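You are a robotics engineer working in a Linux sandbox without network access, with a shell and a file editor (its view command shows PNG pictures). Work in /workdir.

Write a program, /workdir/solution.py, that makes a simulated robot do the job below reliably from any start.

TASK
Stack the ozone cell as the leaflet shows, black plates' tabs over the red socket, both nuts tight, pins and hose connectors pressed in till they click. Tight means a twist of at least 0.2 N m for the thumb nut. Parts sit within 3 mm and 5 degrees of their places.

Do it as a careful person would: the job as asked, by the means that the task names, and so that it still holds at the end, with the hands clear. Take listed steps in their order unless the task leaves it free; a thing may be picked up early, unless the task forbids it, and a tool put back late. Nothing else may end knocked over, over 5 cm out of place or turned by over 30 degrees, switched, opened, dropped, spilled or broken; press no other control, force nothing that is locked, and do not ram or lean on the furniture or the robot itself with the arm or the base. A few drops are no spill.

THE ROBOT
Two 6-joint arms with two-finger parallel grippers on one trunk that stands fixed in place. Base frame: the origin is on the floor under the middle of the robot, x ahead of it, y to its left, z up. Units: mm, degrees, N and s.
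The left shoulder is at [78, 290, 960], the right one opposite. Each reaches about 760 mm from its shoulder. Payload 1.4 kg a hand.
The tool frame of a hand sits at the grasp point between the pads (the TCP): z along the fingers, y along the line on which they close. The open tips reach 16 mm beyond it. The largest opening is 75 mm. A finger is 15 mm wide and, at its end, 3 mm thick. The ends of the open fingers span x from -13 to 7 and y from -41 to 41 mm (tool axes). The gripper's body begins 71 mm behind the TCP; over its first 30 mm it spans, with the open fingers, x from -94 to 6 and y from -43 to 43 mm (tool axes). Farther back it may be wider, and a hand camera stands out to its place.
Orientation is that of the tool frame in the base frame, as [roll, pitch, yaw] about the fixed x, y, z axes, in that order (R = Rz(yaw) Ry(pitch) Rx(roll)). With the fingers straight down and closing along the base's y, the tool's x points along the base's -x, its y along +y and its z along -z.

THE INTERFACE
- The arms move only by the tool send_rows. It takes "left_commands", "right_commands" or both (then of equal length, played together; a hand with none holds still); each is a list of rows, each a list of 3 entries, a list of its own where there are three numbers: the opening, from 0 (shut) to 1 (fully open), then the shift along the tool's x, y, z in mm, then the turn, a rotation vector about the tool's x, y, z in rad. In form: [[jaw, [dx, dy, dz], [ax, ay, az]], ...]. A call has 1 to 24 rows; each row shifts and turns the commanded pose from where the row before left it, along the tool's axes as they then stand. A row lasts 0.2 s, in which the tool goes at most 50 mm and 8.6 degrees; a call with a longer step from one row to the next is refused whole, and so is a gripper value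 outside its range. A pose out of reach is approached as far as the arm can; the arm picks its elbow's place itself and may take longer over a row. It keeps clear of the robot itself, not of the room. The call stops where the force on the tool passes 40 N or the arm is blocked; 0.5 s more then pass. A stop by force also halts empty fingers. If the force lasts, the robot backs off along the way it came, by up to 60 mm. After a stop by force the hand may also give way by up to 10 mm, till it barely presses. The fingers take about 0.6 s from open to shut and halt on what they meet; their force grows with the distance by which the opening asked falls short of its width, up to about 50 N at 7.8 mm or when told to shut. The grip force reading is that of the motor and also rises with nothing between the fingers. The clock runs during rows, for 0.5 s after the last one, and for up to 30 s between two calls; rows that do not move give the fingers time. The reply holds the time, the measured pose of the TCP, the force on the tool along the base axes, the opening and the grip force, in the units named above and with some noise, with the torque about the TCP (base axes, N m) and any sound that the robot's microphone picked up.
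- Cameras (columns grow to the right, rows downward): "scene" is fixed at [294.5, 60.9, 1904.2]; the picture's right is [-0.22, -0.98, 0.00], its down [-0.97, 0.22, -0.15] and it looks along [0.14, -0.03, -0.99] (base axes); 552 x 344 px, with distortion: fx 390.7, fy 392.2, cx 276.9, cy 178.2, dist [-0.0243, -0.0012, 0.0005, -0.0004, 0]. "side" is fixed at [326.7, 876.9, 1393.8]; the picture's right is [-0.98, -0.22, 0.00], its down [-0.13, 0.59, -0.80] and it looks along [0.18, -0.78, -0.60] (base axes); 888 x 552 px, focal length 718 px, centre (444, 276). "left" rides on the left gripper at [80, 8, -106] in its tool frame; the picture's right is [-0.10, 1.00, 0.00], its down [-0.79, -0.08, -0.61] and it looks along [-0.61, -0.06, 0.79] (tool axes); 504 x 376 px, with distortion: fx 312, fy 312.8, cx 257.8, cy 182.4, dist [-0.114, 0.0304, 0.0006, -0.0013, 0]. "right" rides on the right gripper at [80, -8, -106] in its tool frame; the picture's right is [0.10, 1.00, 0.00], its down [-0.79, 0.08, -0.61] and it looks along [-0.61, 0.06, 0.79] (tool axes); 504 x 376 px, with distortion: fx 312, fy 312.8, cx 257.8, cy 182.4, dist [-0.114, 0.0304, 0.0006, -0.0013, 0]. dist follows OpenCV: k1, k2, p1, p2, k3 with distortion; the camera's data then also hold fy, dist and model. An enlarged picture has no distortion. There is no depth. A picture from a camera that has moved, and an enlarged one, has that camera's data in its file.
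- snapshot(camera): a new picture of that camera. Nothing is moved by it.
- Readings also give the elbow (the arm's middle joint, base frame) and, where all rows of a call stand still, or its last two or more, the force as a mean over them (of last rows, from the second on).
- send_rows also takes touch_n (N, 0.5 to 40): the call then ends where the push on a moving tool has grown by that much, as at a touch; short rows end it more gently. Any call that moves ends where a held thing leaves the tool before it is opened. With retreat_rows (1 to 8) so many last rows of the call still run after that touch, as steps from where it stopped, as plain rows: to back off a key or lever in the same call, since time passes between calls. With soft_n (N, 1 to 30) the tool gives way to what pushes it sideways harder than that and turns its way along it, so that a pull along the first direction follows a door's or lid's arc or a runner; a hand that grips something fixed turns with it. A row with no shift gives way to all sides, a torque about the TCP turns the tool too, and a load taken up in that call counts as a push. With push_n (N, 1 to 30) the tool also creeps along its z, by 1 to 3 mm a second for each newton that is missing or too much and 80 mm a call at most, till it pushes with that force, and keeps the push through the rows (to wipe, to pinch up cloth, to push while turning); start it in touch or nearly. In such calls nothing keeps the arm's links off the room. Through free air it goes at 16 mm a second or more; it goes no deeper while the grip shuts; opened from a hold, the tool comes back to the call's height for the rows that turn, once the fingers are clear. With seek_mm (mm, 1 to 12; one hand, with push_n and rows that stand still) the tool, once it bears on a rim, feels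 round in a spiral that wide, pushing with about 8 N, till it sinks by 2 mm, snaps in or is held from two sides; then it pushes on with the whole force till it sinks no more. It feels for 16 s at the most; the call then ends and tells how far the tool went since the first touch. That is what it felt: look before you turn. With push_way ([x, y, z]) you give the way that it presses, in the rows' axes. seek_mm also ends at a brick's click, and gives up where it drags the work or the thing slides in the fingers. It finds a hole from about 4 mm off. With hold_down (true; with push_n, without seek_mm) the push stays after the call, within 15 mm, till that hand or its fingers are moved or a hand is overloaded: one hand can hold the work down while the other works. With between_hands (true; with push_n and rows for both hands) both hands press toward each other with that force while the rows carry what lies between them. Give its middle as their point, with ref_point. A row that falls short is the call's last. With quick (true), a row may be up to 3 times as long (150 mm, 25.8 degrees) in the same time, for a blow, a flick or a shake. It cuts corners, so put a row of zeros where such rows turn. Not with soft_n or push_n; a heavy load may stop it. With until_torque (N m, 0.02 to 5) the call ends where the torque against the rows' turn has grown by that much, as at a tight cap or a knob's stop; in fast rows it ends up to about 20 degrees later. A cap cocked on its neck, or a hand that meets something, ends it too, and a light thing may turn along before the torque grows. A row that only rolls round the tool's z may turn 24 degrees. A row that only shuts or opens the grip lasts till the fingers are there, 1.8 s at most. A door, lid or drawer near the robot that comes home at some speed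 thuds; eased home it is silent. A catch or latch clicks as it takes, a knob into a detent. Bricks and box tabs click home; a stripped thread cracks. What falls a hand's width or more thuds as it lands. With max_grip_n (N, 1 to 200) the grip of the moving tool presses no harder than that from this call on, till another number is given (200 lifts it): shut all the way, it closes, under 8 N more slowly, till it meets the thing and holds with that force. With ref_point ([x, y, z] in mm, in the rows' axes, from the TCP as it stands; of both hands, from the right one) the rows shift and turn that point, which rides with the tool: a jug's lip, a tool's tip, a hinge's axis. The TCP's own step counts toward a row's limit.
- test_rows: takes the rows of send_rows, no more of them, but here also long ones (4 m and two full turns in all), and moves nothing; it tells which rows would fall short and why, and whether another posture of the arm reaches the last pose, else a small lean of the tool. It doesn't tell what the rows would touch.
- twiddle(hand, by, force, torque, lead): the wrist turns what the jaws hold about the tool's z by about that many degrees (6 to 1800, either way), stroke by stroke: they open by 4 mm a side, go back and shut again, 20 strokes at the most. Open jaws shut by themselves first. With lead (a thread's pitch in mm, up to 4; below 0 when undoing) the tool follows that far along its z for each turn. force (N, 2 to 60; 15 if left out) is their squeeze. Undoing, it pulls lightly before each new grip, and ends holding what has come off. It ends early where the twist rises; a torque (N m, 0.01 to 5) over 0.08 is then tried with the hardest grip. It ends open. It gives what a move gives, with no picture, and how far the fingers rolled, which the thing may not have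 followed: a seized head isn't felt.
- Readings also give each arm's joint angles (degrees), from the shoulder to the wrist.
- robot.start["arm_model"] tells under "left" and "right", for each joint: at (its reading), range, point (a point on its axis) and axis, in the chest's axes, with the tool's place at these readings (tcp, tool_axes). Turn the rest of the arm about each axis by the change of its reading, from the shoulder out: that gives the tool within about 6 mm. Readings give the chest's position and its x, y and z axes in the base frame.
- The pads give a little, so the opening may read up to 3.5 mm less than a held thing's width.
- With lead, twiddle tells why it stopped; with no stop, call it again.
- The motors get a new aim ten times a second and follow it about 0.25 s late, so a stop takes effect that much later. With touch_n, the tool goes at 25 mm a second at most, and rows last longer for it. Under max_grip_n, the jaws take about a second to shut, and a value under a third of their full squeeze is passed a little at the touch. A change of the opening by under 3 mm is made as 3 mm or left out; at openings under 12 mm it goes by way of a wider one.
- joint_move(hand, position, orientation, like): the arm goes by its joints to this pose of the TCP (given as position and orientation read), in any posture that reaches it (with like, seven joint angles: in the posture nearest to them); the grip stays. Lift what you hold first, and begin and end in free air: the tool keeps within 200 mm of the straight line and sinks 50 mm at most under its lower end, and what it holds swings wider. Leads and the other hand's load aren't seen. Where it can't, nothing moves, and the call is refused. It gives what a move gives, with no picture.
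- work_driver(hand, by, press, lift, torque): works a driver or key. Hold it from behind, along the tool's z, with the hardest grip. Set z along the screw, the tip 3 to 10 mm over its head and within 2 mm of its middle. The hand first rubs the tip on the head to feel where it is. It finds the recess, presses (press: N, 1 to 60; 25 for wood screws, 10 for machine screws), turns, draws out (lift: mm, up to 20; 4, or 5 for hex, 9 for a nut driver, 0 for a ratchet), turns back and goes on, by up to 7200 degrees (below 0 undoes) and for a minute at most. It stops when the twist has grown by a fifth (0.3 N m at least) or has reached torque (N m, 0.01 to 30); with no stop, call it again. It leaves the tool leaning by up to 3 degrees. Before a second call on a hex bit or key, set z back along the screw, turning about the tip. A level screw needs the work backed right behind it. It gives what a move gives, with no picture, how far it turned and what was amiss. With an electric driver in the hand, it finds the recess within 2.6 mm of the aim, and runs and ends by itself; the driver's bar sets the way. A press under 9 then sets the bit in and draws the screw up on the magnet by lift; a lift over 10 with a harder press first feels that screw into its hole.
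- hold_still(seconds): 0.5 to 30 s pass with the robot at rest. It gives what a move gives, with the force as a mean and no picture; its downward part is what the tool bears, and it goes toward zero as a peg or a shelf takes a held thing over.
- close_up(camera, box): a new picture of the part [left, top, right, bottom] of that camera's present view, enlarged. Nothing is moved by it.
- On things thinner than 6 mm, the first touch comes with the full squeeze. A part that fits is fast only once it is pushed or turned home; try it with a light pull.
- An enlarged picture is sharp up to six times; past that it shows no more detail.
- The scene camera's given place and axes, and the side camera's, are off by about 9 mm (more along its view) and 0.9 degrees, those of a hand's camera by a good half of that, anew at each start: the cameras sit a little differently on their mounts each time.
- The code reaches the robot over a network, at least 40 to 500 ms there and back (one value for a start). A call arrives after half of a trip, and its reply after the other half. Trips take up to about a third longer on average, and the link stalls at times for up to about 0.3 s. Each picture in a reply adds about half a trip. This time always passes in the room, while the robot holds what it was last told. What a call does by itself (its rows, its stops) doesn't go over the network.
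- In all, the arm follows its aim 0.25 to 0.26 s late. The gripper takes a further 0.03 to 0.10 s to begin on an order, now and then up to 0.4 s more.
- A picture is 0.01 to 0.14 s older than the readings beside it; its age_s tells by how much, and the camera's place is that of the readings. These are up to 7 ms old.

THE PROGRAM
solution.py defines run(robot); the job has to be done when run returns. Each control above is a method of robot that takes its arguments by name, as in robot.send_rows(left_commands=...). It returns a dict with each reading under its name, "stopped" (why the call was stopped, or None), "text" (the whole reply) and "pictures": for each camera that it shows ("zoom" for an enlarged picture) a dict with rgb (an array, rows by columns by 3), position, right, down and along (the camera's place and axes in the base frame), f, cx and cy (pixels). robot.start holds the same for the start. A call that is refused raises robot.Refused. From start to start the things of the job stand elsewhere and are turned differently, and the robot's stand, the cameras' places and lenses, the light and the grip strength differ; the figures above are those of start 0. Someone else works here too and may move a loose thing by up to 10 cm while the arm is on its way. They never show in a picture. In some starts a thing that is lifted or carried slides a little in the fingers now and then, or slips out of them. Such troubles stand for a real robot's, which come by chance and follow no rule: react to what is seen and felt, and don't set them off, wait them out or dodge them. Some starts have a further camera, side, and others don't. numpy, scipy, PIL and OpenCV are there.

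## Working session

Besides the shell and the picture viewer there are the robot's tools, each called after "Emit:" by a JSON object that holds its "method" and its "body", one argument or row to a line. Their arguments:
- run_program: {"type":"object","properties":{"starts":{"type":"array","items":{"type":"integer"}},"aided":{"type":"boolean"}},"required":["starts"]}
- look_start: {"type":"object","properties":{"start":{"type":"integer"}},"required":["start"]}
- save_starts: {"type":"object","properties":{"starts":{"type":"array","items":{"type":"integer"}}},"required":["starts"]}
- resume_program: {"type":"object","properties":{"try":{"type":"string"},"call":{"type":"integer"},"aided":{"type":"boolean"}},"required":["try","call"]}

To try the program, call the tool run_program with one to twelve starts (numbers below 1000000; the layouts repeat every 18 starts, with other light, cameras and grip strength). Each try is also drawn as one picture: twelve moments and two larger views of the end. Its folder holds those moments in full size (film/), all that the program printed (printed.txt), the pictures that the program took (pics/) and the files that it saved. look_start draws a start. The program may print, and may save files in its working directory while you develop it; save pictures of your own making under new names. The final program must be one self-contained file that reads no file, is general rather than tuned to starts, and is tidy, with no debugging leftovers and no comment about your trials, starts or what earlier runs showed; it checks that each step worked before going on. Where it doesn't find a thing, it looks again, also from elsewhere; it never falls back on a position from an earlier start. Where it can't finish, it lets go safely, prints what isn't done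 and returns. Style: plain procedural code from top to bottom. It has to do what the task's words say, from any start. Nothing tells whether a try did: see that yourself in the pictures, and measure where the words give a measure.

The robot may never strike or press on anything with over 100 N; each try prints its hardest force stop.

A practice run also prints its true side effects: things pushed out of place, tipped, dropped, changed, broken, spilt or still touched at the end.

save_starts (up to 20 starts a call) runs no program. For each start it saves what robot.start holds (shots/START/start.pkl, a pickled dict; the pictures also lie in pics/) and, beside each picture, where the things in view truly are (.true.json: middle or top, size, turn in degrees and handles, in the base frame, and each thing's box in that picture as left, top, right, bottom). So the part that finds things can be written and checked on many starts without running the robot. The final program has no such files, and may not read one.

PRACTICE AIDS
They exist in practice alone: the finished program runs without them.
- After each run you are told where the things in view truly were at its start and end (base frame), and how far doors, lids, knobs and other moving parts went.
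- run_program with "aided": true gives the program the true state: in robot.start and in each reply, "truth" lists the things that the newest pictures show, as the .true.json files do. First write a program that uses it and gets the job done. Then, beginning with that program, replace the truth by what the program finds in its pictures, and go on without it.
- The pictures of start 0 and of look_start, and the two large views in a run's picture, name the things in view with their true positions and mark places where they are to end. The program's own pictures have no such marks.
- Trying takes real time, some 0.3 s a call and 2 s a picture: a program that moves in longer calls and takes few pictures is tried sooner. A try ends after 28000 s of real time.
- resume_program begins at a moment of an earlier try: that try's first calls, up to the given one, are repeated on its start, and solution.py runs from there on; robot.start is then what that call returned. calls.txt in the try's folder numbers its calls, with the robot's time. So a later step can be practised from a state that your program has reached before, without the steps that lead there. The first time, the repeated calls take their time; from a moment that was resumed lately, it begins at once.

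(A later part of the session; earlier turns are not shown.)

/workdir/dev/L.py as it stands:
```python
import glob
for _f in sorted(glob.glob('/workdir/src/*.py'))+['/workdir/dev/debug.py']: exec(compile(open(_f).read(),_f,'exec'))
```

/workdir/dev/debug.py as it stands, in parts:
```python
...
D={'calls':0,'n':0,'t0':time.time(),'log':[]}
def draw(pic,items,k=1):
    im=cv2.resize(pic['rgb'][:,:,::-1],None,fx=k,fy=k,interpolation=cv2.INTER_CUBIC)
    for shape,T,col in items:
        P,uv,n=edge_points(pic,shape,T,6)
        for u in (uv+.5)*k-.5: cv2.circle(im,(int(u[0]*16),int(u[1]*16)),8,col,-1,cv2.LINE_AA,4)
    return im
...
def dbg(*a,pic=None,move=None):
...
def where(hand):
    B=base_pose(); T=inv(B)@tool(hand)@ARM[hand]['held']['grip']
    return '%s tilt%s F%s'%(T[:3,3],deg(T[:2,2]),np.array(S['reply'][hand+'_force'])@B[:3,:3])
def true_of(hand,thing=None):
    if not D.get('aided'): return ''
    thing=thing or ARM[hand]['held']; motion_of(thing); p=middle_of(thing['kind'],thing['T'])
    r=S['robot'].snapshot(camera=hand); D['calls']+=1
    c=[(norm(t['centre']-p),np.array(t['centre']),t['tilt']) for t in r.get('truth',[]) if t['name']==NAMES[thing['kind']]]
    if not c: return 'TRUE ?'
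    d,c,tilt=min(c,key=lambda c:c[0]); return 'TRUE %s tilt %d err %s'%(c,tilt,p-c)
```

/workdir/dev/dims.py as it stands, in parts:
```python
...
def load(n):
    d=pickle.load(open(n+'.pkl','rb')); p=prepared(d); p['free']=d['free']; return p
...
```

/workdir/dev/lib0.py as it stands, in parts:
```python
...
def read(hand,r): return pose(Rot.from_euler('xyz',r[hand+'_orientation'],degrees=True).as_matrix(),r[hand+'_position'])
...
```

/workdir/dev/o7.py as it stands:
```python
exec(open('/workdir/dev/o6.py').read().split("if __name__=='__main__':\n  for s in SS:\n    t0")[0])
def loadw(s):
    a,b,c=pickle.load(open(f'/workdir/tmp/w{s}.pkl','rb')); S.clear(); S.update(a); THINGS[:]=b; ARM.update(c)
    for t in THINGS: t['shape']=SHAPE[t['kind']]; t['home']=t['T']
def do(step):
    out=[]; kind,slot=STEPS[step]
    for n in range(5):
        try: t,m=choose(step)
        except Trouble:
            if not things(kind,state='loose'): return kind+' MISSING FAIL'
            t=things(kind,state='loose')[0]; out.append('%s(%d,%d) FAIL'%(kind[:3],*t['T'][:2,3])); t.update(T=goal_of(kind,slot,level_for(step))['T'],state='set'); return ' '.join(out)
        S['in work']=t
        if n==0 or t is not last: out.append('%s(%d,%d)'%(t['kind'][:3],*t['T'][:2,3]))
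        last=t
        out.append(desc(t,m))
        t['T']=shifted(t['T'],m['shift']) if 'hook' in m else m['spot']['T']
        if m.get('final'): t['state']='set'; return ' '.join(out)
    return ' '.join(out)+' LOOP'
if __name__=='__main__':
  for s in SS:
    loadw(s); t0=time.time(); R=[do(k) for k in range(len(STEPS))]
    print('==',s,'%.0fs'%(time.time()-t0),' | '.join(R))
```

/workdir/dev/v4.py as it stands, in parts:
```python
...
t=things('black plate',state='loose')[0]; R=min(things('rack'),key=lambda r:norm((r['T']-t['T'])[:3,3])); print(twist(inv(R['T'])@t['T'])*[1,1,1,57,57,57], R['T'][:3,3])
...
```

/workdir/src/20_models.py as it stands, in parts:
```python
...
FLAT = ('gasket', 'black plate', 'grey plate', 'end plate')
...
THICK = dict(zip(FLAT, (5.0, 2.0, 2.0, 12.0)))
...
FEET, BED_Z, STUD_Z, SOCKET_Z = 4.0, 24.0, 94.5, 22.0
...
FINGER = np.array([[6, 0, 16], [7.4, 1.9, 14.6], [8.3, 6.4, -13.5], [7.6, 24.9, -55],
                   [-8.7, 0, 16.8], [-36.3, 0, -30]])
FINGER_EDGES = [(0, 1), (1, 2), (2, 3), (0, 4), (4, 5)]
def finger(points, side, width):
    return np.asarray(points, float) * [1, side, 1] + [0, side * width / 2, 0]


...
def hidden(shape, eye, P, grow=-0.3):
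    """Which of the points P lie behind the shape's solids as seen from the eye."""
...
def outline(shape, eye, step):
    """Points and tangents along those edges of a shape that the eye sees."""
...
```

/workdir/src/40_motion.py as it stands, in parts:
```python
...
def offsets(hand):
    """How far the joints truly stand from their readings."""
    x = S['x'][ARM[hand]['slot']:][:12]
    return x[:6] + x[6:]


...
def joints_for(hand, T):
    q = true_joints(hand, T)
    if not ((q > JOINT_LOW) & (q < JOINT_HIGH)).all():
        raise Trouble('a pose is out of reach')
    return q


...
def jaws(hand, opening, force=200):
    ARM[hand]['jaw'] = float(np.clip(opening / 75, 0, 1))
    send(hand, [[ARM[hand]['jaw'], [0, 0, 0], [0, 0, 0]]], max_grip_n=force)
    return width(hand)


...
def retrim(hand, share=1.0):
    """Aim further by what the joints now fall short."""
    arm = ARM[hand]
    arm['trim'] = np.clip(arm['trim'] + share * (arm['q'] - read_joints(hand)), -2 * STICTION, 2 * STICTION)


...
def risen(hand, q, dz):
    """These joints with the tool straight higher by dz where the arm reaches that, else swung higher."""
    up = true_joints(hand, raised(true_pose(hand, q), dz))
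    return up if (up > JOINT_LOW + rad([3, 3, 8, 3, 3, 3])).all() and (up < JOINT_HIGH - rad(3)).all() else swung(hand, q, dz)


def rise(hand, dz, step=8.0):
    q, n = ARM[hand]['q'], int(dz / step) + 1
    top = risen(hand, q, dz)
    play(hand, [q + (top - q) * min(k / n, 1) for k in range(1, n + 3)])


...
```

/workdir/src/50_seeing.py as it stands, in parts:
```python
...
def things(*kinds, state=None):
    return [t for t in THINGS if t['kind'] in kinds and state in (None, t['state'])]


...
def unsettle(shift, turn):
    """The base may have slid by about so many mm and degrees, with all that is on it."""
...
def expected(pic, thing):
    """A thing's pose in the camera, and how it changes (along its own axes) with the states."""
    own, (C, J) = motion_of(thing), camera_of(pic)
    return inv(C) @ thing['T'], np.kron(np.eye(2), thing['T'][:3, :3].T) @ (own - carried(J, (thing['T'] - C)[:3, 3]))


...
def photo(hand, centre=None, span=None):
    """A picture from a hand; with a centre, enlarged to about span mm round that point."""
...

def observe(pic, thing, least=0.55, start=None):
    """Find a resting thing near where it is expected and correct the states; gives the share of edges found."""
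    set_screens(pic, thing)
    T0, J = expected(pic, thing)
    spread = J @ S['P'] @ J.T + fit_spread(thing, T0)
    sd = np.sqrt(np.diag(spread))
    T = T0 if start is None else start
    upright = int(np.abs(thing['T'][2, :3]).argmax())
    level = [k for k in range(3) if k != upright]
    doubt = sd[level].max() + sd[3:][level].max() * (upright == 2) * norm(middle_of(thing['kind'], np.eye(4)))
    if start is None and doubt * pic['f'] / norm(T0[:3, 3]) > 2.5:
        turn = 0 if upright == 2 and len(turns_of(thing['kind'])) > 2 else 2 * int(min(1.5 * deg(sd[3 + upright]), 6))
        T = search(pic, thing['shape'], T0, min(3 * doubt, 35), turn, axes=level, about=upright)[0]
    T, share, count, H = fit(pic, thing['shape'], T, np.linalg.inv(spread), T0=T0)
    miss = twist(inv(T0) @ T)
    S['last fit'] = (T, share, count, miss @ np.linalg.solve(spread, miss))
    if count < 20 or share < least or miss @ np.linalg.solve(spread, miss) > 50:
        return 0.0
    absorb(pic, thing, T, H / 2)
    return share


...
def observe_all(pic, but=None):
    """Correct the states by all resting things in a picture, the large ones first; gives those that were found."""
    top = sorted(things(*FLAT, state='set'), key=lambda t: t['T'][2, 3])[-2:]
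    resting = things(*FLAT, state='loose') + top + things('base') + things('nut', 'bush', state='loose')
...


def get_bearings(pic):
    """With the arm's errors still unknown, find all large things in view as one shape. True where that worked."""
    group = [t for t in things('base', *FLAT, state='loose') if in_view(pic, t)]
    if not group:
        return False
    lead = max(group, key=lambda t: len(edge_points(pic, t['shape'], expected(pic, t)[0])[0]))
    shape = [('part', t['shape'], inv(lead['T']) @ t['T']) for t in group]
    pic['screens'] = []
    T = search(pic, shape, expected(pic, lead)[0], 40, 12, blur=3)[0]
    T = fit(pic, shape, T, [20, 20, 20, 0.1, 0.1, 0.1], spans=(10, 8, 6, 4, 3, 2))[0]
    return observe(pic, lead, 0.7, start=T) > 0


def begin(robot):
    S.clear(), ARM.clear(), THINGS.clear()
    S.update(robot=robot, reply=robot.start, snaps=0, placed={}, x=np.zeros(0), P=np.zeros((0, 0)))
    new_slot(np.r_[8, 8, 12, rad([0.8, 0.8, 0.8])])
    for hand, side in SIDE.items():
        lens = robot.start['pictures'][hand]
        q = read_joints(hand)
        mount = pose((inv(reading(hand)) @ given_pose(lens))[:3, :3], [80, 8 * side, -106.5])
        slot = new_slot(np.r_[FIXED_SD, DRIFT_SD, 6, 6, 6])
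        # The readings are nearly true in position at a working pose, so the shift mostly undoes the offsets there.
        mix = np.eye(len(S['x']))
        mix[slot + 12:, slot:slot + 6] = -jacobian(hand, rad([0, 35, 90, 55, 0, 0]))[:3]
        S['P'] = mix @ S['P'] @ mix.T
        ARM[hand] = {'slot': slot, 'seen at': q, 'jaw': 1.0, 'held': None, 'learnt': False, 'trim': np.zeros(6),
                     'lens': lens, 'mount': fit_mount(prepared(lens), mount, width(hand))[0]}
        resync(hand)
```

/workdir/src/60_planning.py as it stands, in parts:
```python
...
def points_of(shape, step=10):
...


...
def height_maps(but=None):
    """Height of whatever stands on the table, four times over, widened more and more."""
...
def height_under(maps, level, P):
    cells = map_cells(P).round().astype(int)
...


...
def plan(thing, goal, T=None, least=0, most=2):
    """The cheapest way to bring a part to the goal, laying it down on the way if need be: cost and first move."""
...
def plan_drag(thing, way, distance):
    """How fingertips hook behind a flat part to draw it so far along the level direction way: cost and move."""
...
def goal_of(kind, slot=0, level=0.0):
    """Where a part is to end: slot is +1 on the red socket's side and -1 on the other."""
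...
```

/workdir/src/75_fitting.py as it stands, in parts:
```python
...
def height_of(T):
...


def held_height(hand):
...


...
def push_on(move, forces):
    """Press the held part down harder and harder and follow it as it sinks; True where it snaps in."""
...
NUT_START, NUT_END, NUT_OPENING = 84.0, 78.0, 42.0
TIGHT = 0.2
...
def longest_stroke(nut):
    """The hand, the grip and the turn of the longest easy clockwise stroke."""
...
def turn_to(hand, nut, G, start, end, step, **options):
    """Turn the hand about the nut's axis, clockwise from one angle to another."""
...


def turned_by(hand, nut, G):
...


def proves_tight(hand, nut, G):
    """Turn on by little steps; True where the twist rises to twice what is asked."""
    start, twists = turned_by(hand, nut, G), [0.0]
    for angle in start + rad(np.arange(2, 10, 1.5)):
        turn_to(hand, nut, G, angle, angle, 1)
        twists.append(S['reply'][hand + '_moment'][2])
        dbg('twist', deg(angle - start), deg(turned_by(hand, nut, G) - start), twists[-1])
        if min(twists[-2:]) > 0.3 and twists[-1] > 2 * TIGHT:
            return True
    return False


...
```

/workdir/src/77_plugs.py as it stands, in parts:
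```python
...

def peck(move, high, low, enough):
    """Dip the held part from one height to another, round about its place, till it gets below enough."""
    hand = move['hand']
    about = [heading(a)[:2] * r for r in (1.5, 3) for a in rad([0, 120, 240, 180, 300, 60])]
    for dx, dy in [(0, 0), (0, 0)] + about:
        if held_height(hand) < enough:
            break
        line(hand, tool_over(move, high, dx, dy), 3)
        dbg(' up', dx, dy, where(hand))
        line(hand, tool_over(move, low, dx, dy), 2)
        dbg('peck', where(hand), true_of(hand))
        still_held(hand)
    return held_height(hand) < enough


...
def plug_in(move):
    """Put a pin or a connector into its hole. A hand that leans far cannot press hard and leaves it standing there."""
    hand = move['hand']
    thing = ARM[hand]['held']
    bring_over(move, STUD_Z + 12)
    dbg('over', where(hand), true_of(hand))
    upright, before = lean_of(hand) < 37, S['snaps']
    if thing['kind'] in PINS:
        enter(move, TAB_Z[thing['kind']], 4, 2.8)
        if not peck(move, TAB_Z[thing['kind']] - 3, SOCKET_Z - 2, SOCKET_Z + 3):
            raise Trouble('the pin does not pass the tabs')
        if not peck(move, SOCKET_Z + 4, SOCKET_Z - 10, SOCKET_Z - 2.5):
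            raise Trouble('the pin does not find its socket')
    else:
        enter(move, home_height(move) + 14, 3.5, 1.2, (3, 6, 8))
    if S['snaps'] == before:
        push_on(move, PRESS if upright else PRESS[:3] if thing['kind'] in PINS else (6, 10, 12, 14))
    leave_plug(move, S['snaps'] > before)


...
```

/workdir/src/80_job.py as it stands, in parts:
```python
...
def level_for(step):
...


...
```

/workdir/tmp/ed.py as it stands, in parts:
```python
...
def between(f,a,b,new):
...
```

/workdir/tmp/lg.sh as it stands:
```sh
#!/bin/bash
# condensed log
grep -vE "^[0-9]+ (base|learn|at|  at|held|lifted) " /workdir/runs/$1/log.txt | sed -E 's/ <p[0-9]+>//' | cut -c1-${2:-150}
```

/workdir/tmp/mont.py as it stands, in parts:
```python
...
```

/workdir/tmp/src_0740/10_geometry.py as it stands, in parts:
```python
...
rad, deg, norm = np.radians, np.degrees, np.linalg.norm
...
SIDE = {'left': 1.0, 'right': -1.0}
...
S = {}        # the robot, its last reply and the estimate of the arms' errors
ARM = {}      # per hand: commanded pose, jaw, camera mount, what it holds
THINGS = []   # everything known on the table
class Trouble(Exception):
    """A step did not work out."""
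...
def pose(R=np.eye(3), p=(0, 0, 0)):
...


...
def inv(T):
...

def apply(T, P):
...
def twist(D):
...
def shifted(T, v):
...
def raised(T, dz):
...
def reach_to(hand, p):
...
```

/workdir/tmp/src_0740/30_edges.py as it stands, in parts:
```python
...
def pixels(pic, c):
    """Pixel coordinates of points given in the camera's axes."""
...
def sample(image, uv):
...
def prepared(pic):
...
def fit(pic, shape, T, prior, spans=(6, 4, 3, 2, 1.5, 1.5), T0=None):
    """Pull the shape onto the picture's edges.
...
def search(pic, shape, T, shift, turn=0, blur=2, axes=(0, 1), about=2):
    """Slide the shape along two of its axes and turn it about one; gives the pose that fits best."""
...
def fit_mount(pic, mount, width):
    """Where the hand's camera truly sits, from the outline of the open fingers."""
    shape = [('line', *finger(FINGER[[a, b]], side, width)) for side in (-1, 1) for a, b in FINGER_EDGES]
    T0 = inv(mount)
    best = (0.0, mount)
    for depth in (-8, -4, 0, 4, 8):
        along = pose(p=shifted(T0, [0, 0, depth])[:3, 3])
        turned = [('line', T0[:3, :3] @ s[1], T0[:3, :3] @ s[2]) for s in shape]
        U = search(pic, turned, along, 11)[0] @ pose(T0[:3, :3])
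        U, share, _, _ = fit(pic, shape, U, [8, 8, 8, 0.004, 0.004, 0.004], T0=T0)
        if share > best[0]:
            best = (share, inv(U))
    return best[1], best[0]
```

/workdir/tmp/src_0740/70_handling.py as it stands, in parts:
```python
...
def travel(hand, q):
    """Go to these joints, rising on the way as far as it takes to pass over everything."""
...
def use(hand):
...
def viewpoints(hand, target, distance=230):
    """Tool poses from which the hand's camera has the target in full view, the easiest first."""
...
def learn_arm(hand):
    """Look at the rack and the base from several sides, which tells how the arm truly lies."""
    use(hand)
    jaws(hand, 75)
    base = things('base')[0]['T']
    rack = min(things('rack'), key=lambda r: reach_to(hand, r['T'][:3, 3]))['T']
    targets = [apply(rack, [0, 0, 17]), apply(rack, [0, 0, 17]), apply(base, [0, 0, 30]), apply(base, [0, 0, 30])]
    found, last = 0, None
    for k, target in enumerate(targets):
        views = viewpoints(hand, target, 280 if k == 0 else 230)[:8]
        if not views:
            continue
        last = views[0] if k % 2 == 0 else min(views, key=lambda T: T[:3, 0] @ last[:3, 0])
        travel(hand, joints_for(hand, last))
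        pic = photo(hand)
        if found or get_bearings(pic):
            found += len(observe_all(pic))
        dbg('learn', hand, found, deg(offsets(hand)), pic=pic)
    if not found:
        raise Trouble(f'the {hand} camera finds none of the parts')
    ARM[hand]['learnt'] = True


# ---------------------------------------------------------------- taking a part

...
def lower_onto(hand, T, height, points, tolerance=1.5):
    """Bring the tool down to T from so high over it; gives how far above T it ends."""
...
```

View /workdir/tmp/a.png

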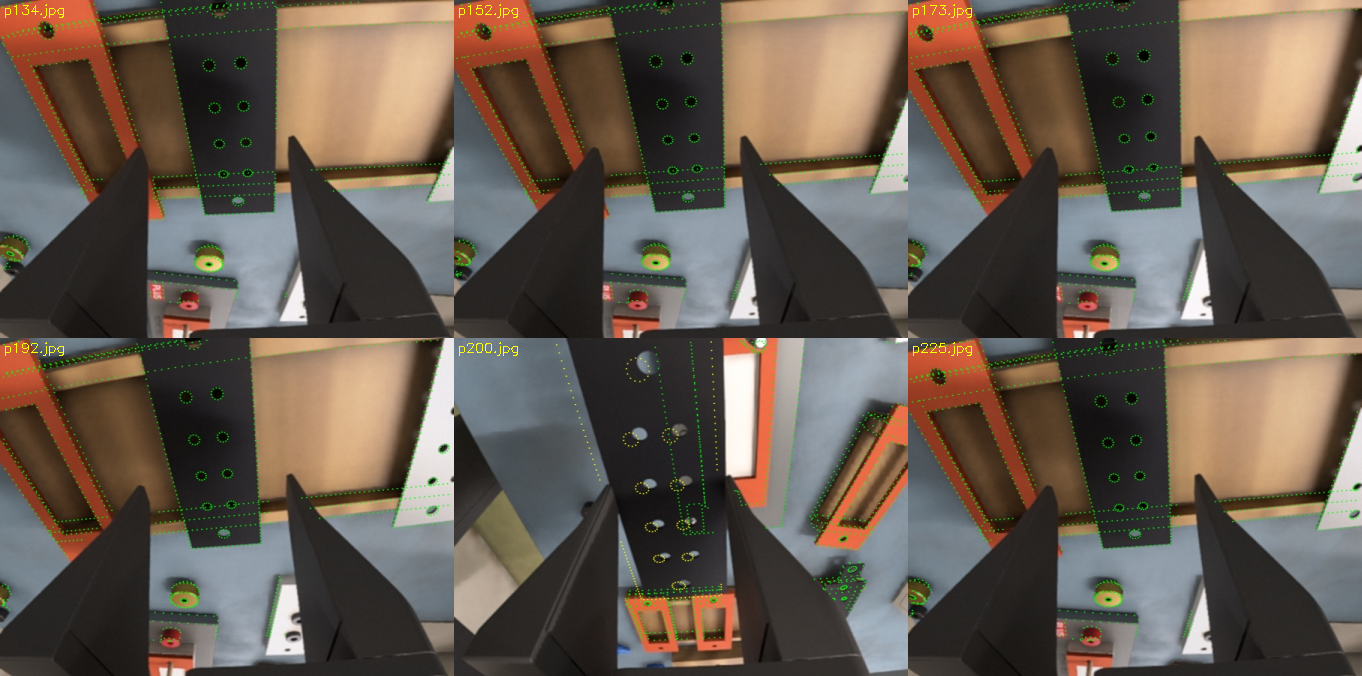

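```bash
cd /workdir; cat > dev/v7.py <<'E'
exec(open('/workdir/dev/L.py').read())
import sys
for run in sys.argv[1:]:
  S_,A,T,c=pickle.load(open(f'runs/{run}/ck_start.pkl','rb'))
  for h in SIDE:
    lens=A[h]['lens']; m0=pose(A[h]['mount'][:3,:3],[80,8*SIDE[h],-106.5])
    r=fit_mount(prepared(lens),m0,75.0); out=[(r[0][:3,3],round(r[1],2))]
    for l in open(f'runs/{run}/log.txt'):
        if f'learn {h}' in l:
            p=pickle.load(open(f'runs/{run}/'+l.split('<')[1][:4]+'.pkl','rb')); r=fit_mount(prepared(p),m0,75.0); out.append((r[0][:3,3],round(r[1],2)))
    print(run[4:],h[0],*[f'{a}{b}' for a,b in out])
    if run=='039_start10' and h=='left':
        shape=[('line', *finger(FINGER[[a, b]], side, 75)) for side in (-1, 1) for a, b in FINGER_EDGES]
        cv2.imwrite('tmp/a.png',draw(prepared(lens),[(shape,inv(A[h]['mount']),(0,255,0))],2))
E
python3 dev/v7.py 039_start{2,4,8,10,11} 038_start{3,5,7,12,14,17}
```

```text
start2 l [ 81.9   4.1 -99.8]0.81 [ 81.8   4.1 -99.7]0.88 [  81.9    4.1 -100.1]0.84 [ 81.5   4.3 -99.5]0.82 [ 81.6   4.1 -99.7]0.88
start2 r [  76.4   -7.9 -102.9]0.87 [  76.3   -7.9 -102.6]0.81 [  76.5   -7.9 -102.9]0.84 [  76.4   -7.9 -103.1]0.86 [  76.3   -7.9 -102.7]0.85
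start4 l [  77.6    7.8 -105.2]0.85 [  77.6    7.8 -105.5]0.81 [  77.7    7.8 -105.7]0.85 [  77.6    7.9 -105.5]0.85 [  77.6    7.8 -105.3]0.82
start4 r [  82.2   -5.7 -111.8]0.9 [  82.2   -5.7 -111.9]0.83 [  82.2   -5.7 -112. ]0.87 [  82.1   -5.6 -112.2]0.87 [  82.2   -5.6 -111.8]0.86
start8 l [  76.9    1.7 -105.3]0.88 [  76.8    1.7 -105.3]0.89 [  77.     1.7 -105.5]0.85 [  76.8    1.8 -105.3]0.88 [  76.8    1.7 -105.3]0.91
start8 r [  83.   -10.5 -102. ]0.84 [  83.1  -10.5 -102.1]0.83 [  83.   -10.5 -102.1]0.86 [  82.8  -10.5 -102.4]0.87 [  83.   -10.4 -102.2]0.88
start10 l [ 79.2  18.5 -96.9]0.4 [ 79.1  18.5 -96.7]0.39 [  85.8   11.3 -105.7]0.43 [ 79.1  13.3 -95.9]0.38 [ 75.1  15.4 -91.2]0.47
start10 r [  72.3  -10.1 -101.9]0.81 [  72.3  -10.1 -101.9]0.82 [  72.3  -10.  -101.9]0.78 [  72.3  -10.1 -102.3]0.76 [  72.3  -10.1 -101.8]0.82
start11 l [  80.5    8.8 -111. ]0.86 [  80.6    8.7 -111.1]0.89 [  80.5    8.7 -111.2]0.9 [  80.6    8.9 -111.2]0.84 [  80.5    8.8 -111.1]0.82
start11 r [  77.8   -5.2 -105.7]0.88 [  78.    -5.1 -106.4]0.8 [  78.    -5.  -106.3]0.82 [  77.7   -5.3 -105.9]0.88 [  77.9   -5.1 -106. ]0.79
start3 l [  77.6    0.1 -102.2]0.86 [  77.6    0.  -102.5]0.87 [  77.5    0.1 -102.3]0.88 [  77.6    0.2 -102.4]0.86 [  77.5    0.1 -102.2]0.89
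start3 r [  84.7   -7.4 -109.5]0.88 [  84.7   -7.4 -109.4]0.84 [  84.6   -7.4 -109.5]0.89 [  84.6   -7.6 -109.5]0.89 [  84.6   -7.4 -109.5]0.88
start5 l [  79.8    7.3 -112.6]0.85 [  79.9    7.2 -112.5]0.92 [  80.     7.2 -112.9]0.81 [  79.9    7.4 -112.9]0.89 [  80.1    7.2 -113.2]0.8
start5 r [  73.    -4.  -100.6]0.78 [  73.    -4.1 -100.3]0.81 [  73.1   -4.1 -100.7]0.81 [  73.1   -4.1 -100.4]0.83
start7 l [  84.2    9.8 -103. ]0.87 [  84.2    9.8 -103.2]0.9 [  84.3    9.7 -103.3]0.83 [  84.     9.8 -103.1]0.82 [  84.1    9.8 -103.1]0.84
start7 r [  78.3   -1.1 -101.4]0.87 [  78.4   -1.1 -101.4]0.87 [  78.3   -1.1 -101.5]0.8 [  78.3   -1.1 -101.5]0.85 [  78.3   -1.1 -101.4]0.86
start12 l [  84.     6.9 -106.8]0.81 [  84.     7.1 -106.5]0.84 [  84.2    7.  -107. ]0.82 [  83.8    7.2 -106.5]0.76 [  84.     7.1 -106.7]0.76
start12 r [  87.    -7.  -104.3]0.9 [  87.    -7.  -104.4]0.9 [  87.1   -6.9 -104.4]0.83 [  86.9   -6.9 -105. ]0.87 [  87.    -6.9 -104.2]0.81
start14 l [  82.4   13.2 -110. ]0.88 [  82.5   13.3 -110.3]0.86 [  82.4   13.3 -110.2]0.87 [  82.6   13.2 -110.6]0.82 [  82.3   13.3 -110.1]0.88
start14 r [  80.7   -8.1 -105.7]0.87 [  80.6   -8.2 -105.7]0.8 [  80.6   -8.2 -105.8]0.85 [  80.5   -8.2 -105.8]0.87 [  80.7   -8.2 -105.9]0.83
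start17 l [  76.8    8.5 -103.6]0.78 [  76.9    8.6 -103.5]0.82 [  77.     8.5 -103.5]0.81 [  76.8    8.7 -103.6]0.81 [  76.9    8.6 -103.5]0.82
start17 r [ 83.6 -10.5 -95.5]0.89 [ 83.5 -10.5 -95.3]0.85 [ 83.6 -10.5 -95.5]0.88 [ 83.4 -10.5 -95.5]0.84 [ 83.6 -10.5 -95.7]0.78
```

```bash
cd /workdir; python3 - <<'E'
import sys; sys.path.insert(0,'tmp'); from ed import *
f='src/30_edges.py'
sub(f,"for depth in (-8, -4, 0, 4, 8):","for depth in np.arange(-18, 19, 3):")
sub(f,"search(pic, turned, along, 11)","search(pic, turned, along, 18)")
E
time python3 dev/v7.py 039_start{10,2} 038_start{17,5}; tmp/lg.sh 039_start4 130 | sed -n '/CK 13/,$p' | grep -v " near\| TEXT\| up " | head -40
```

```text
start10 l [ 74.1  14.7 -88.6]0.77 [ 74.2  14.8 -88.5]0.78 [ 74.1  14.8 -88.6]0.8 [ 74.   14.8 -88.8]0.7 [ 74.1  14.8 -88.7]0.77
start10 r [  72.2  -10.1 -101.9]0.82 [  72.3  -10.1 -101.9]0.82 [  72.3  -10.  -101.9]0.78 [  72.3  -10.1 -102.3]0.76 [  72.3  -10.1 -101.8]0.82
start2 l [ 81.9   4.1 -99.8]0.81 [ 81.7   4.1 -99.6]0.88 [  81.9    4.1 -100.1]0.85 [ 81.5   4.3 -99.5]0.82 [ 81.6   4.1 -99.7]0.88
start2 r [  76.4   -7.9 -102.9]0.87 [  76.3   -7.9 -102.6]0.81 [  76.6   -7.9 -103. ]0.85 [  76.4   -7.9 -103.1]0.86 [  76.3   -7.9 -102.7]0.85
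start17 l [  76.8    8.5 -103.6]0.78 [  76.9    8.6 -103.5]0.82 [  77.     8.5 -103.5]0.81 [  76.9    8.7 -103.9]0.81 [  76.9    8.6 -103.5]0.82
start17 r [ 83.5 -10.5 -95.5]0.89 [ 83.5 -10.5 -95.3]0.85 [ 83.6 -10.5 -95.5]0.88 [ 83.4 -10.5 -95.6]0.84 [ 83.6 -10.5 -95.7]0.78
start5 l [  79.8    7.3 -112.6]0.85 [  79.9    7.2 -112.5]0.93 [  80.     7.2 -112.9]0.81 [  79.9    7.4 -112.9]0.89 [  80.1    7.2 -113.2]0.81
start5 r [  73.    -4.  -100.6]0.78 [  73.    -4.1 -100.3]0.81 [  73.1   -4.1 -100.7]0.81 [  73.1   -4.1 -100.5]0.83
629 CK 13 clock 1631.9 real 1673
629 move 14 red pin [430.7 -316. 746. ] r[w15 50/0>50/0 d0]
634 look red pin (0.86 117 1.01) [432.5 -315.3 746. ]
637 down 0.00 [-1.5 1.1 0. ] (0.60 0.40 0.90)
644 tip
646 over [97.9 -0.2 109. ] tilt[-0.2 0. ] F[-2.8 2.2 -0.2] 
653 land 0 0.00 0.00 0.99 [97.6 1.1 37. ] tilt[0.4 -0.3] F[-0.5 1.4 -0.4] 13.3
655 peck [99.5 -0.7 24.7] tilt[-0.1 0.2] F[-0.3 -0.1 2. ] 
657 peck [99.4 -0.4 24.1] tilt[-0.1 0.1] F[-4.5 2.3 2.6] 
659 peck [99.8 -0.4 24.3] tilt[-0.2 0.2] F[-3.6 1.7 3.2] 
661 peck [100.6 -0.3 24.4] tilt[-0.1 0.2] F[-4. 2.8 3.5] 
663 peck [98.3 -0.9 21.6] tilt[-0.1 0.4] F[-3. 2.4 2.9] 
665 peck [99.2 -2.8 24.5] tilt[-0.3 0.5] F[-1.2 0.5 4. ] 
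667 peck [98.9 -0.9 21.6] tilt[-0.1 0.4] F[-1.6 1.4 2.5] 
669 peck [100.7 -1.4 24.2] tilt[-0.2 0.3] F[-1.6 1.5 3.4] 
671 peck [101.5 -0.3 24.3] tilt[-0.3 0.3] F[-1.8 -0.9 4. ] 
673 peck [100.2 -0.6 20.4] tilt[0.2 0.1] F[-1.8 1.4 2.3] 
675 peck [99.3 -1.6 21.3] tilt[-0.5 0.7] F[-2.6 2. 3.4] 
677 peck [98.2 -3.3 21. ] tilt[-0.1 0.3] F[-0.4 0.6 3.9] 
679 peck [99.4 -1.6 21.6] tilt[-0.5 0.7] F[-0.9 0.8 1.7] 
681 peck [101.6 -2.6 24.4] tilt[0.1 0.3] F[-1.4 0.4 4.5] 
683 peck [101.5 -0.8 23.6] tilt[-0.3 0.6] F[-5.6 3. 2.5] 
683 TROUBLE the pin does not find its socket
688 tip
707 TROUBLE no red pin can be reached
716 TROUBLE no red pin can be reached
725 TROUBLE no red pin can be reached
734 TROUBLE no red pin can be reached
743 TROUBLE no red pin can be reached
real	0m16.650s
user	0m15.871s
sys	0m0.905s
```

```bash
cd /workdir; for d in runs/038_*; do echo -n "$(stat -c %y $d/ck_start.pkl | cut -c12-19) "; done; echo; for d in runs/039_*; do echo -n "$(stat -c %y $d/ck_start.pkl | cut -c12-19) $(stat -c %y $d/log.txt | cut -c12-19), "; done
python3 - <<'E'
import sys; sys.path.insert(0,'tmp'); from ed import *
f='src/30_edges.py'
sub(f,"for depth in np.arange(-18, 19, 3):","for depth in sorted(range(-27, 28, 3), key=abs):")
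sub(f,"search(pic, turned, along, 18)","search(pic, turned, along, 20)")
sub(f,"""            best = (share, inv(U))
    return best[1], best[0]""","""            best = (share, inv(U))
        if share > 0.75:
            break
    return best[1], best[0]""")
f='src/50_seeing.py'
sub(f,"""def observe(pic, thing, least=0.55, start=None):""",'''def right_colour(pic, thing, T):
    """Whether a flat part, fitted at T, has its colour there: gaskets and plates have the same outline."""
    c = apply(T, [[x, y, THICK[thing['kind']]] for x in range(-66, 67, 12) for y in (-20, 20)])
    uv = pixels(pic, c)
    shows = sample(pic['free'], uv[None])[0] > 0
    for shape, U in pic['screens']:
        shows &= ~hidden(shape, inv(U)[:3, 3], apply(inv(U), c))
    if shows.sum() < 4:
        return True
    red, green, _ = np.median(sample(pic['rgb'], uv[None])[0][shows], axis=0)
    return (red > 1.4 * green) == (thing['kind'] == 'gasket')


def observe(pic, thing, least=0.55, start=None):''')
sub(f,"""    if count < 20 or share < least or miss @ np.linalg.solve(spread, miss) > 50:
        return 0.0
""","""    if count < 20 or share < least or miss @ np.linalg.solve(spread, miss) > 50:
        return 0.0
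    if thing['kind'] in FLAT and not right_colour(pic, thing, T):
        return 0.0
""")
between(f,"    T = search(pic, shape, expected(pic, lead)[0], 40, 12, blur=3)[0]","def begin(robot):","""    fits = []
    for aside in (-55, 0, 55):
        T = search(pic, shape, expected(pic, lead)[0] @ pose(p=(0, aside, 0)), (60, 30), 12, blur=3)[0]
        T, share, count, _ = fit(pic, shape, T, [20, 20, 20, 0.1, 0.1, 0.1], spans=(10, 8, 6, 4, 3, 2))
        if all(right_colour(pic, t, T @ part[2]) for t, part in zip(group, shape) if t['kind'] in FLAT):
            fits.append((share ** 2 * count, T))
    return bool(fits) and observe(pic, lead, 0.7, start=max(fits, key=lambda f: f[0])[1]) > 0


""")
E
cat > dev/v8.py <<'E'
exec(open('/workdir/dev/L.py').read())
import sys
for f in sorted(glob.glob('runs/039_*/p*.pkl'))[::3]:
    p=pickle.load(open(f,'rb'))
    if 'hand' not in p: continue
    p['screens']=[]
    for k,T in p['things']:
        if k in FLAT and norm(T[:3,3])<400 and T[2,3]>30:
            c=apply(T,[[x,y,THICK[k]] for x in range(-66,67,12) for y in(-20,20)]); uv=pixels(p,c); sh=sample(p['free'],uv[None])[0]>0
            if sh.sum()>15 and 'start11' not in f:
                r,g,b=np.median(sample(p['rgb'],uv[None])[0][sh],axis=0); D.setdefault(k,[]).append((r/g,g))
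for k in FLAT: a=np.array(D[k]); print(k,len(a),np.percentile(a[:,0],[0,5,50,95,100]).round(2).tolist(),np.percentile(a[:,1],[0,5,50,95,100]))
E
python3 dev/v8.py
```

```text
08:34:38 08:35:19 08:35:10 08:34:41 08:35:10 08:34:37 08:34:36 08:34:33 08:36:02 
09:03:27 09:11:02, 09:02:39 09:06:22, 09:03:08 09:49:41, 09:03:21 09:34:40, 09:02:56 10:16:33, gasket 41 [1.97, 2.06, 2.21, 2.39, 2.48] [ 61.  65. 101. 114. 120.]
black plate 14 [0.98, 0.98, 1.03, 1.08, 1.08] [35.  36.6 43.8 58.5 65. ]
grey plate 16 [0.97, 0.97, 1.0, 1.04, 1.04] [123.  125.6 164.5 235.8 239.5]
end plate 23 [0.98, 0.99, 1.02, 1.06, 1.07] [ 97.  200.  239.5 255.  255. ]
```

```bash
cd /workdir; for d in runs/039_* runs/022_*; do echo "$d $(stat -c %y $d/ck_start.pkl | cut -c12-19) log $(stat -c %y $d/log.txt | cut -c12-19) calls $(stat -c %y $d/calls.txt | cut -c12-19) film $(stat -c %y $d/film.png | cut -c12-19) $(ls $d/pics | wc -l)"; done; grep -h CK runs/039_start8/log.txt | tail -3; grep "real" runs/038_*/log.txt | cut -c1-80; du -sh runs; df -h /workdir | tail -1
```

```text
runs/039_start10 09:03:27 log 09:11:02 calls 00:00:00 film 00:00:00 154
runs/039_start11 09:02:39 log 09:06:22 calls 00:00:00 film 00:00:00 96
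runs/039_start2 09:03:08 log 09:49:41 calls 00:00:00 film 00:00:00 252
runs/039_start4 09:03:21 log 09:34:40 calls 00:00:00 film 00:00:00 238
runs/039_start8 09:02:56 log 10:16:33 calls 00:00:00 film 00:00:00 250
runs/022_start0 01:44:31 log 02:10:01 calls 00:00:00 film 00:00:00 246
runs/022_start13 01:44:13 log 01:56:23 calls 00:00:00 film 00:00:00 134
runs/022_start6 01:44:22 log 01:59:59 calls 00:00:00 film 00:00:00 118
runs/022_start9 01:44:11 log 01:58:51 calls 00:00:00 film 00:00:00 160
328 CK 10 clock 824.8 real 789
356 CK 11 clock 891.4 real 845
476 CK 12 clock 1181.9 real 1209
runs/038_start10/log.txt:37 CK start clock 85.1 real 124
runs/038_start12/log.txt:39 CK start clock 96.7 real 141
runs/038_start14/log.txt:35 CK start clock 94.7 real 129
runs/038_start17/log.txt:35 CK start clock 83.4 real 96
runs/038_start2/log.txt:35 CK start clock 87.1 real 122
runs/038_start3/log.txt:35 CK start clock 78.5 real 125
runs/038_start5/log.txt:36 CK start clock 105.2 real 127
runs/038_start7/log.txt:37 CK start clock 97.6 real 122
runs/038_start8/log.txt:37 CK start clock 91.1 real 147
1.7G	runs
/dev/vda        252G  3.6G   78G   5% /
```

```bash
cd /workdir
python3 - <<'E'
import sys; sys.path.insert(0,'tmp'); from ed import *
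f='src/75_fitting.py'
between(f,"def proves_tight(",None,'''def twisted(hand, nut, G, start, end, step, torque):
    """Turn the nut on; True where it stops the hand with this torque."""
    try:
        turn_to(hand, nut, G, start, end, step, until_torque=torque)
    except Stopped as stop:
        if 'torque' not in str(stop):
            raise
        return True
    return False


def screw_down(nut):
    """Turn a nut stroke by stroke till it is tight."""
    hand, G, stroke = longest_stroke(nut)
    use(hand)
    jaws(hand, NUT_OPENING)
    travel(hand, risen(hand, joints_for(hand, nut['T'] @ G), 40))
    observe_all(photo(hand))
    lower_onto(hand, nut['T'] @ G, 25, np.zeros((1, 3)))
    stops = 0
    for _ in range(int(8 * 2 * np.pi / stroke)):
        if not 21 < jaws(hand, 0) < 29:
            raise Trouble('the fingers missed the nut')
        height = height_of(nut['T'])
        # The aim lies a little low, which presses the nut onto its thread.
        low = dict(nut, T=raised(nut['T'], -3))
        stopped = twisted(hand, low, G, 0, stroke, rad(6.5 if height > NUT_END + 1 else 4.5), 1.5 * TIGHT)
        stops = stops + 1 if stopped else 0
        done = turned_by(hand, nut, G)
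        # Where the fingers slip before twice the twist is reached, three stops in a row will do.
        tight = stopped and done < stroke - rad(10) and twisted(hand, low, G, done, min(done + rad(35), stroke), rad(1.5), 2 * TIGHT)
        done = turned_by(hand, nut, G)
        dbg('stroke', height, deg(done), stops, tight, S['reply'][hand + '_moment'][2])
        nut['T'] = raised(nut['T'], -min(done / (2 * np.pi), max(height - NUT_END, 0)))
        turn_to(hand, nut, G, done, done, 1)
        jaws(hand, NUT_OPENING)
        if (tight or stops > 2) and height < NUT_END + 2.5:
            rise(hand, 35)
            unsettle(0.5, 0.5)
            return
        turn_to(hand, nut, G, done, 0, rad(6.5))
        retrim(hand, 0.5)
    raise Trouble('the nut does not get tight')
''')
f='src/77_plugs.py'
sub(f,'def peck(move, high, low, enough):','def peck(move, high, low, enough, forces=()):')
sub(f,"""        dbg('peck', where(hand), true_of(hand))
""","""        dbg('peck', where(hand), true_of(hand))
        if forces and held_height(hand) > enough:
            push_on(move, forces)
""")
sub(f,"SOCKET_Z - 10, SOCKET_Z - 2.5):","SOCKET_Z - 10, SOCKET_Z - 3.5, (4, 7)):")
f='src/70_handling.py'
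between(f,"    found, last = 0, None","# ---------------------------------------------------------------- taking",'''    before = S['x'], S['P'].copy(), [t['T'] for t in THINGS]
    S['lessons'] = S.get('lessons', 0) + 1
    found, last = [], None
    for k, target in enumerate(targets[::-1] if S['lessons'] > 2 else targets):
        views = viewpoints(hand, target, 230 if found else 280)[:8]
        if not views:
            continue
        last = views[0] if k % 2 == 0 or last is None else min(views, key=lambda T: T[:3, 0] @ last[:3, 0])
        travel(hand, joints_for(hand, last))
        pic = photo(hand)
        if found or get_bearings(pic):
            found += [t['kind'] for t in observe_all(pic)]
        dbg('learn', hand, len(found), deg(offsets(hand)), pic=pic)
    if len(found) < 3 or 'base' not in found and reach_to(hand, base[:3, 3]) < 650:
        S['x'], S['P'] = before[:2]
        for thing, T in zip(THINGS, before[2]):
            thing['T'] = T
        raise Trouble(f'the {hand} camera does not find the parts')
    ARM[hand]['learnt'] = True


''')
sub(f,"before = S['x'], S['P'].copy()","before = S['x'].copy(), S['P'].copy()")
E
grep -h "learn" runs/038_*/log.txt runs/039_*/log.txt | awk '{printf "%s%s ", substr($3,1,1), $4} NR%8==0{print ""}'; cat dev/v4.py
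```

```text
l6 l10 l12 l16 r4 r8 r10 r13 
l4 l8 l14 l20 r4 r7 r10 r13 
l3 l5 l7 l10 r4 r8 r13 r16 
l4 l7 l9 l13 r4 r9 r12 r18 
l4 l8 l13 l18 r4 r8 r13 r17 
l4 l10 l14 l19 r4 r9 r12 r15 
l4 l8 l12 l17 r0 r0 r4 l5 
l9 l14 l20 r4 r8 r12 r17 l4 
l9 l13 l18 r4 r10 r14 r19 l6 
l10 l12 l16 r4 r8 r10 r13 l2 
l3 l3 l4 r0 r1 r2 r7 l4 
l8 l13 l18 r4 r8 r13 r17 l4 
l8 l12 l16 r4 r9 r12 r16 l4 
l9 l13 l18 r4 r10 r14 r19 exec(open('/workdir/dev/o7.py').read().split("if __name__=='__main__':\n  for s in SS:\n    loadw")[0])
np.set_printoptions(precision=1)
loadw(12)
for k in range(5): do(k)
t=things('black plate',state='loose')[0]; R=min(things('rack'),key=lambda r:norm((r['T']-t['T'])[:3,3])); print(twist(inv(R['T'])@t['T'])*[1,1,1,57,57,57], R['T'][:3,3])
way=R['T'][:3,1]*np.sign(R['T'][:3,1]@(np.array([60,0,0])-t['T'][:3,3]))
for d in (42,83,125,166): print(d,plan_drag(t,way,d)[0],plan(t,goal_of('black plate',0,level_for(5)),shifted(t['T'],way*d),most=1)[0])
for lean in range(0,66,10):
    for roll in (0,45,90):
        print(lean,roll,max([r for r in range(400,800,4) if np.isfinite(strain('right',pose(downward(rad(roll),rad(lean),0),(60+r,-300,752))))]+[0]),end=' | ')
```

```bash
cd /workdir; cat > dev/v4.py <<'E'
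exec(open('/workdir/dev/o7.py').read().split("if __name__=='__main__':\n  for s in SS:\n    loadw")[0])
np.set_printoptions(precision=1)
for s in SS:
  loadw(s)
  for k in range(5): do(k)
  t=things('black plate',state='loose')[0]; R=min(things('rack'),key=lambda r:norm((r['T']-t['T'])[:3,3])); print(s,twist(inv(R['T'])@t['T'])*[1,1,1,57,57,57], R['T'][:3,3],'reach',reach_to('right',t['T'][:3,3]))
  print('  others',[(u['kind'][:4],apply(inv(t['T']),u['T'][:3,3])) for u in THINGS if u is not t and norm((u['T']-t['T'])[:2,3])<170])
  way=R['T'][:3,1]*np.sign(R['T'][:3,1]@(np.array([60,0,0])-t['T'][:3,3]))
  P=points_of(t['shape'],8); W=height_maps(t)
  print('  ',[(d,round(plan_drag(t,way,d)[0],0) if np.isfinite(plan_drag(t,way,d)[0]) else 'x',np.round(plan(t,goal_of('black plate',0,level_for(5)),shifted(t['T'],way*d),most=1)[0]),round(height_under(W,1,apply(t['T'],P)+way*d).max()-t['T'][2,3],1)) for d in (42,83,125,166)])
E
python3 dev/v4.py 2 12 15; python3 tmp/mont.py tmp/a.png 2 0.85 tmp/v02.png tmp/v12.png tmp/v15.png tmp/v05.png
```

```text
2 [  -1.5 -124.8   17.     0.    -0.    -0.2] [ 487.7 -244.4  740. ] reach 555.8460351454462
  others [('conn', array([-114.9,    2.2,  -12.7])), ('rack', array([  1.1, 124.8, -17. ]))]
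   [(42, 'x', np.float64(39.0), np.float64(0.0)), (83, 'x', np.float64(19.0), np.float64(0.0)), (125, 'x', np.float64(31.0), np.float64(0.0)), (166, 'x', np.float64(31.0), np.float64(0.0))]
12 [   0.2 -124.7   17.     0.     0.    -0.1] [ 526.2 -191.8  740. ] reach 594.8576451979942
  others [('grey', array([-0.2, 83.3, -0. ])), ('blac', array([-131.8,   85.9,  -11. ])), ('rack', array([ -0.3, 124.7, -17. ]))]
   [(42, 'x', np.float64(inf), np.float64(2.0)), (83, 'x', np.float64(inf), np.float64(2.0)), (125, 'x', np.float64(inf), np.float64(2.0)), (166, 'x', np.float64(31.0), np.float64(0.0))]
15 [  -0.2 -124.8   17.     0.     0.     0.1] [ 496.2 -142.8  740. ] reach 581.2868480324416
  others [('red ', array([-138.9,   21.3,  -11. ])), ('blac', array([-117.7,  -19.6,  -11. ])), ('conn', array([-9.1, 66.4,  6. ])), ('rack', array([  0.4, 124.8, -17. ])), ('hold', array([-142. ,   48.6,  -17. ]))]
   [(42, 'x', np.float64(55.0), np.float64(15.1)), (83, 'x', np.float64(55.0), np.float64(15.1)), (125, 'x', np.float64(47.0), np.float64(0.0)), (166, 'x', np.float64(21.0), np.float64(0.0))]
```

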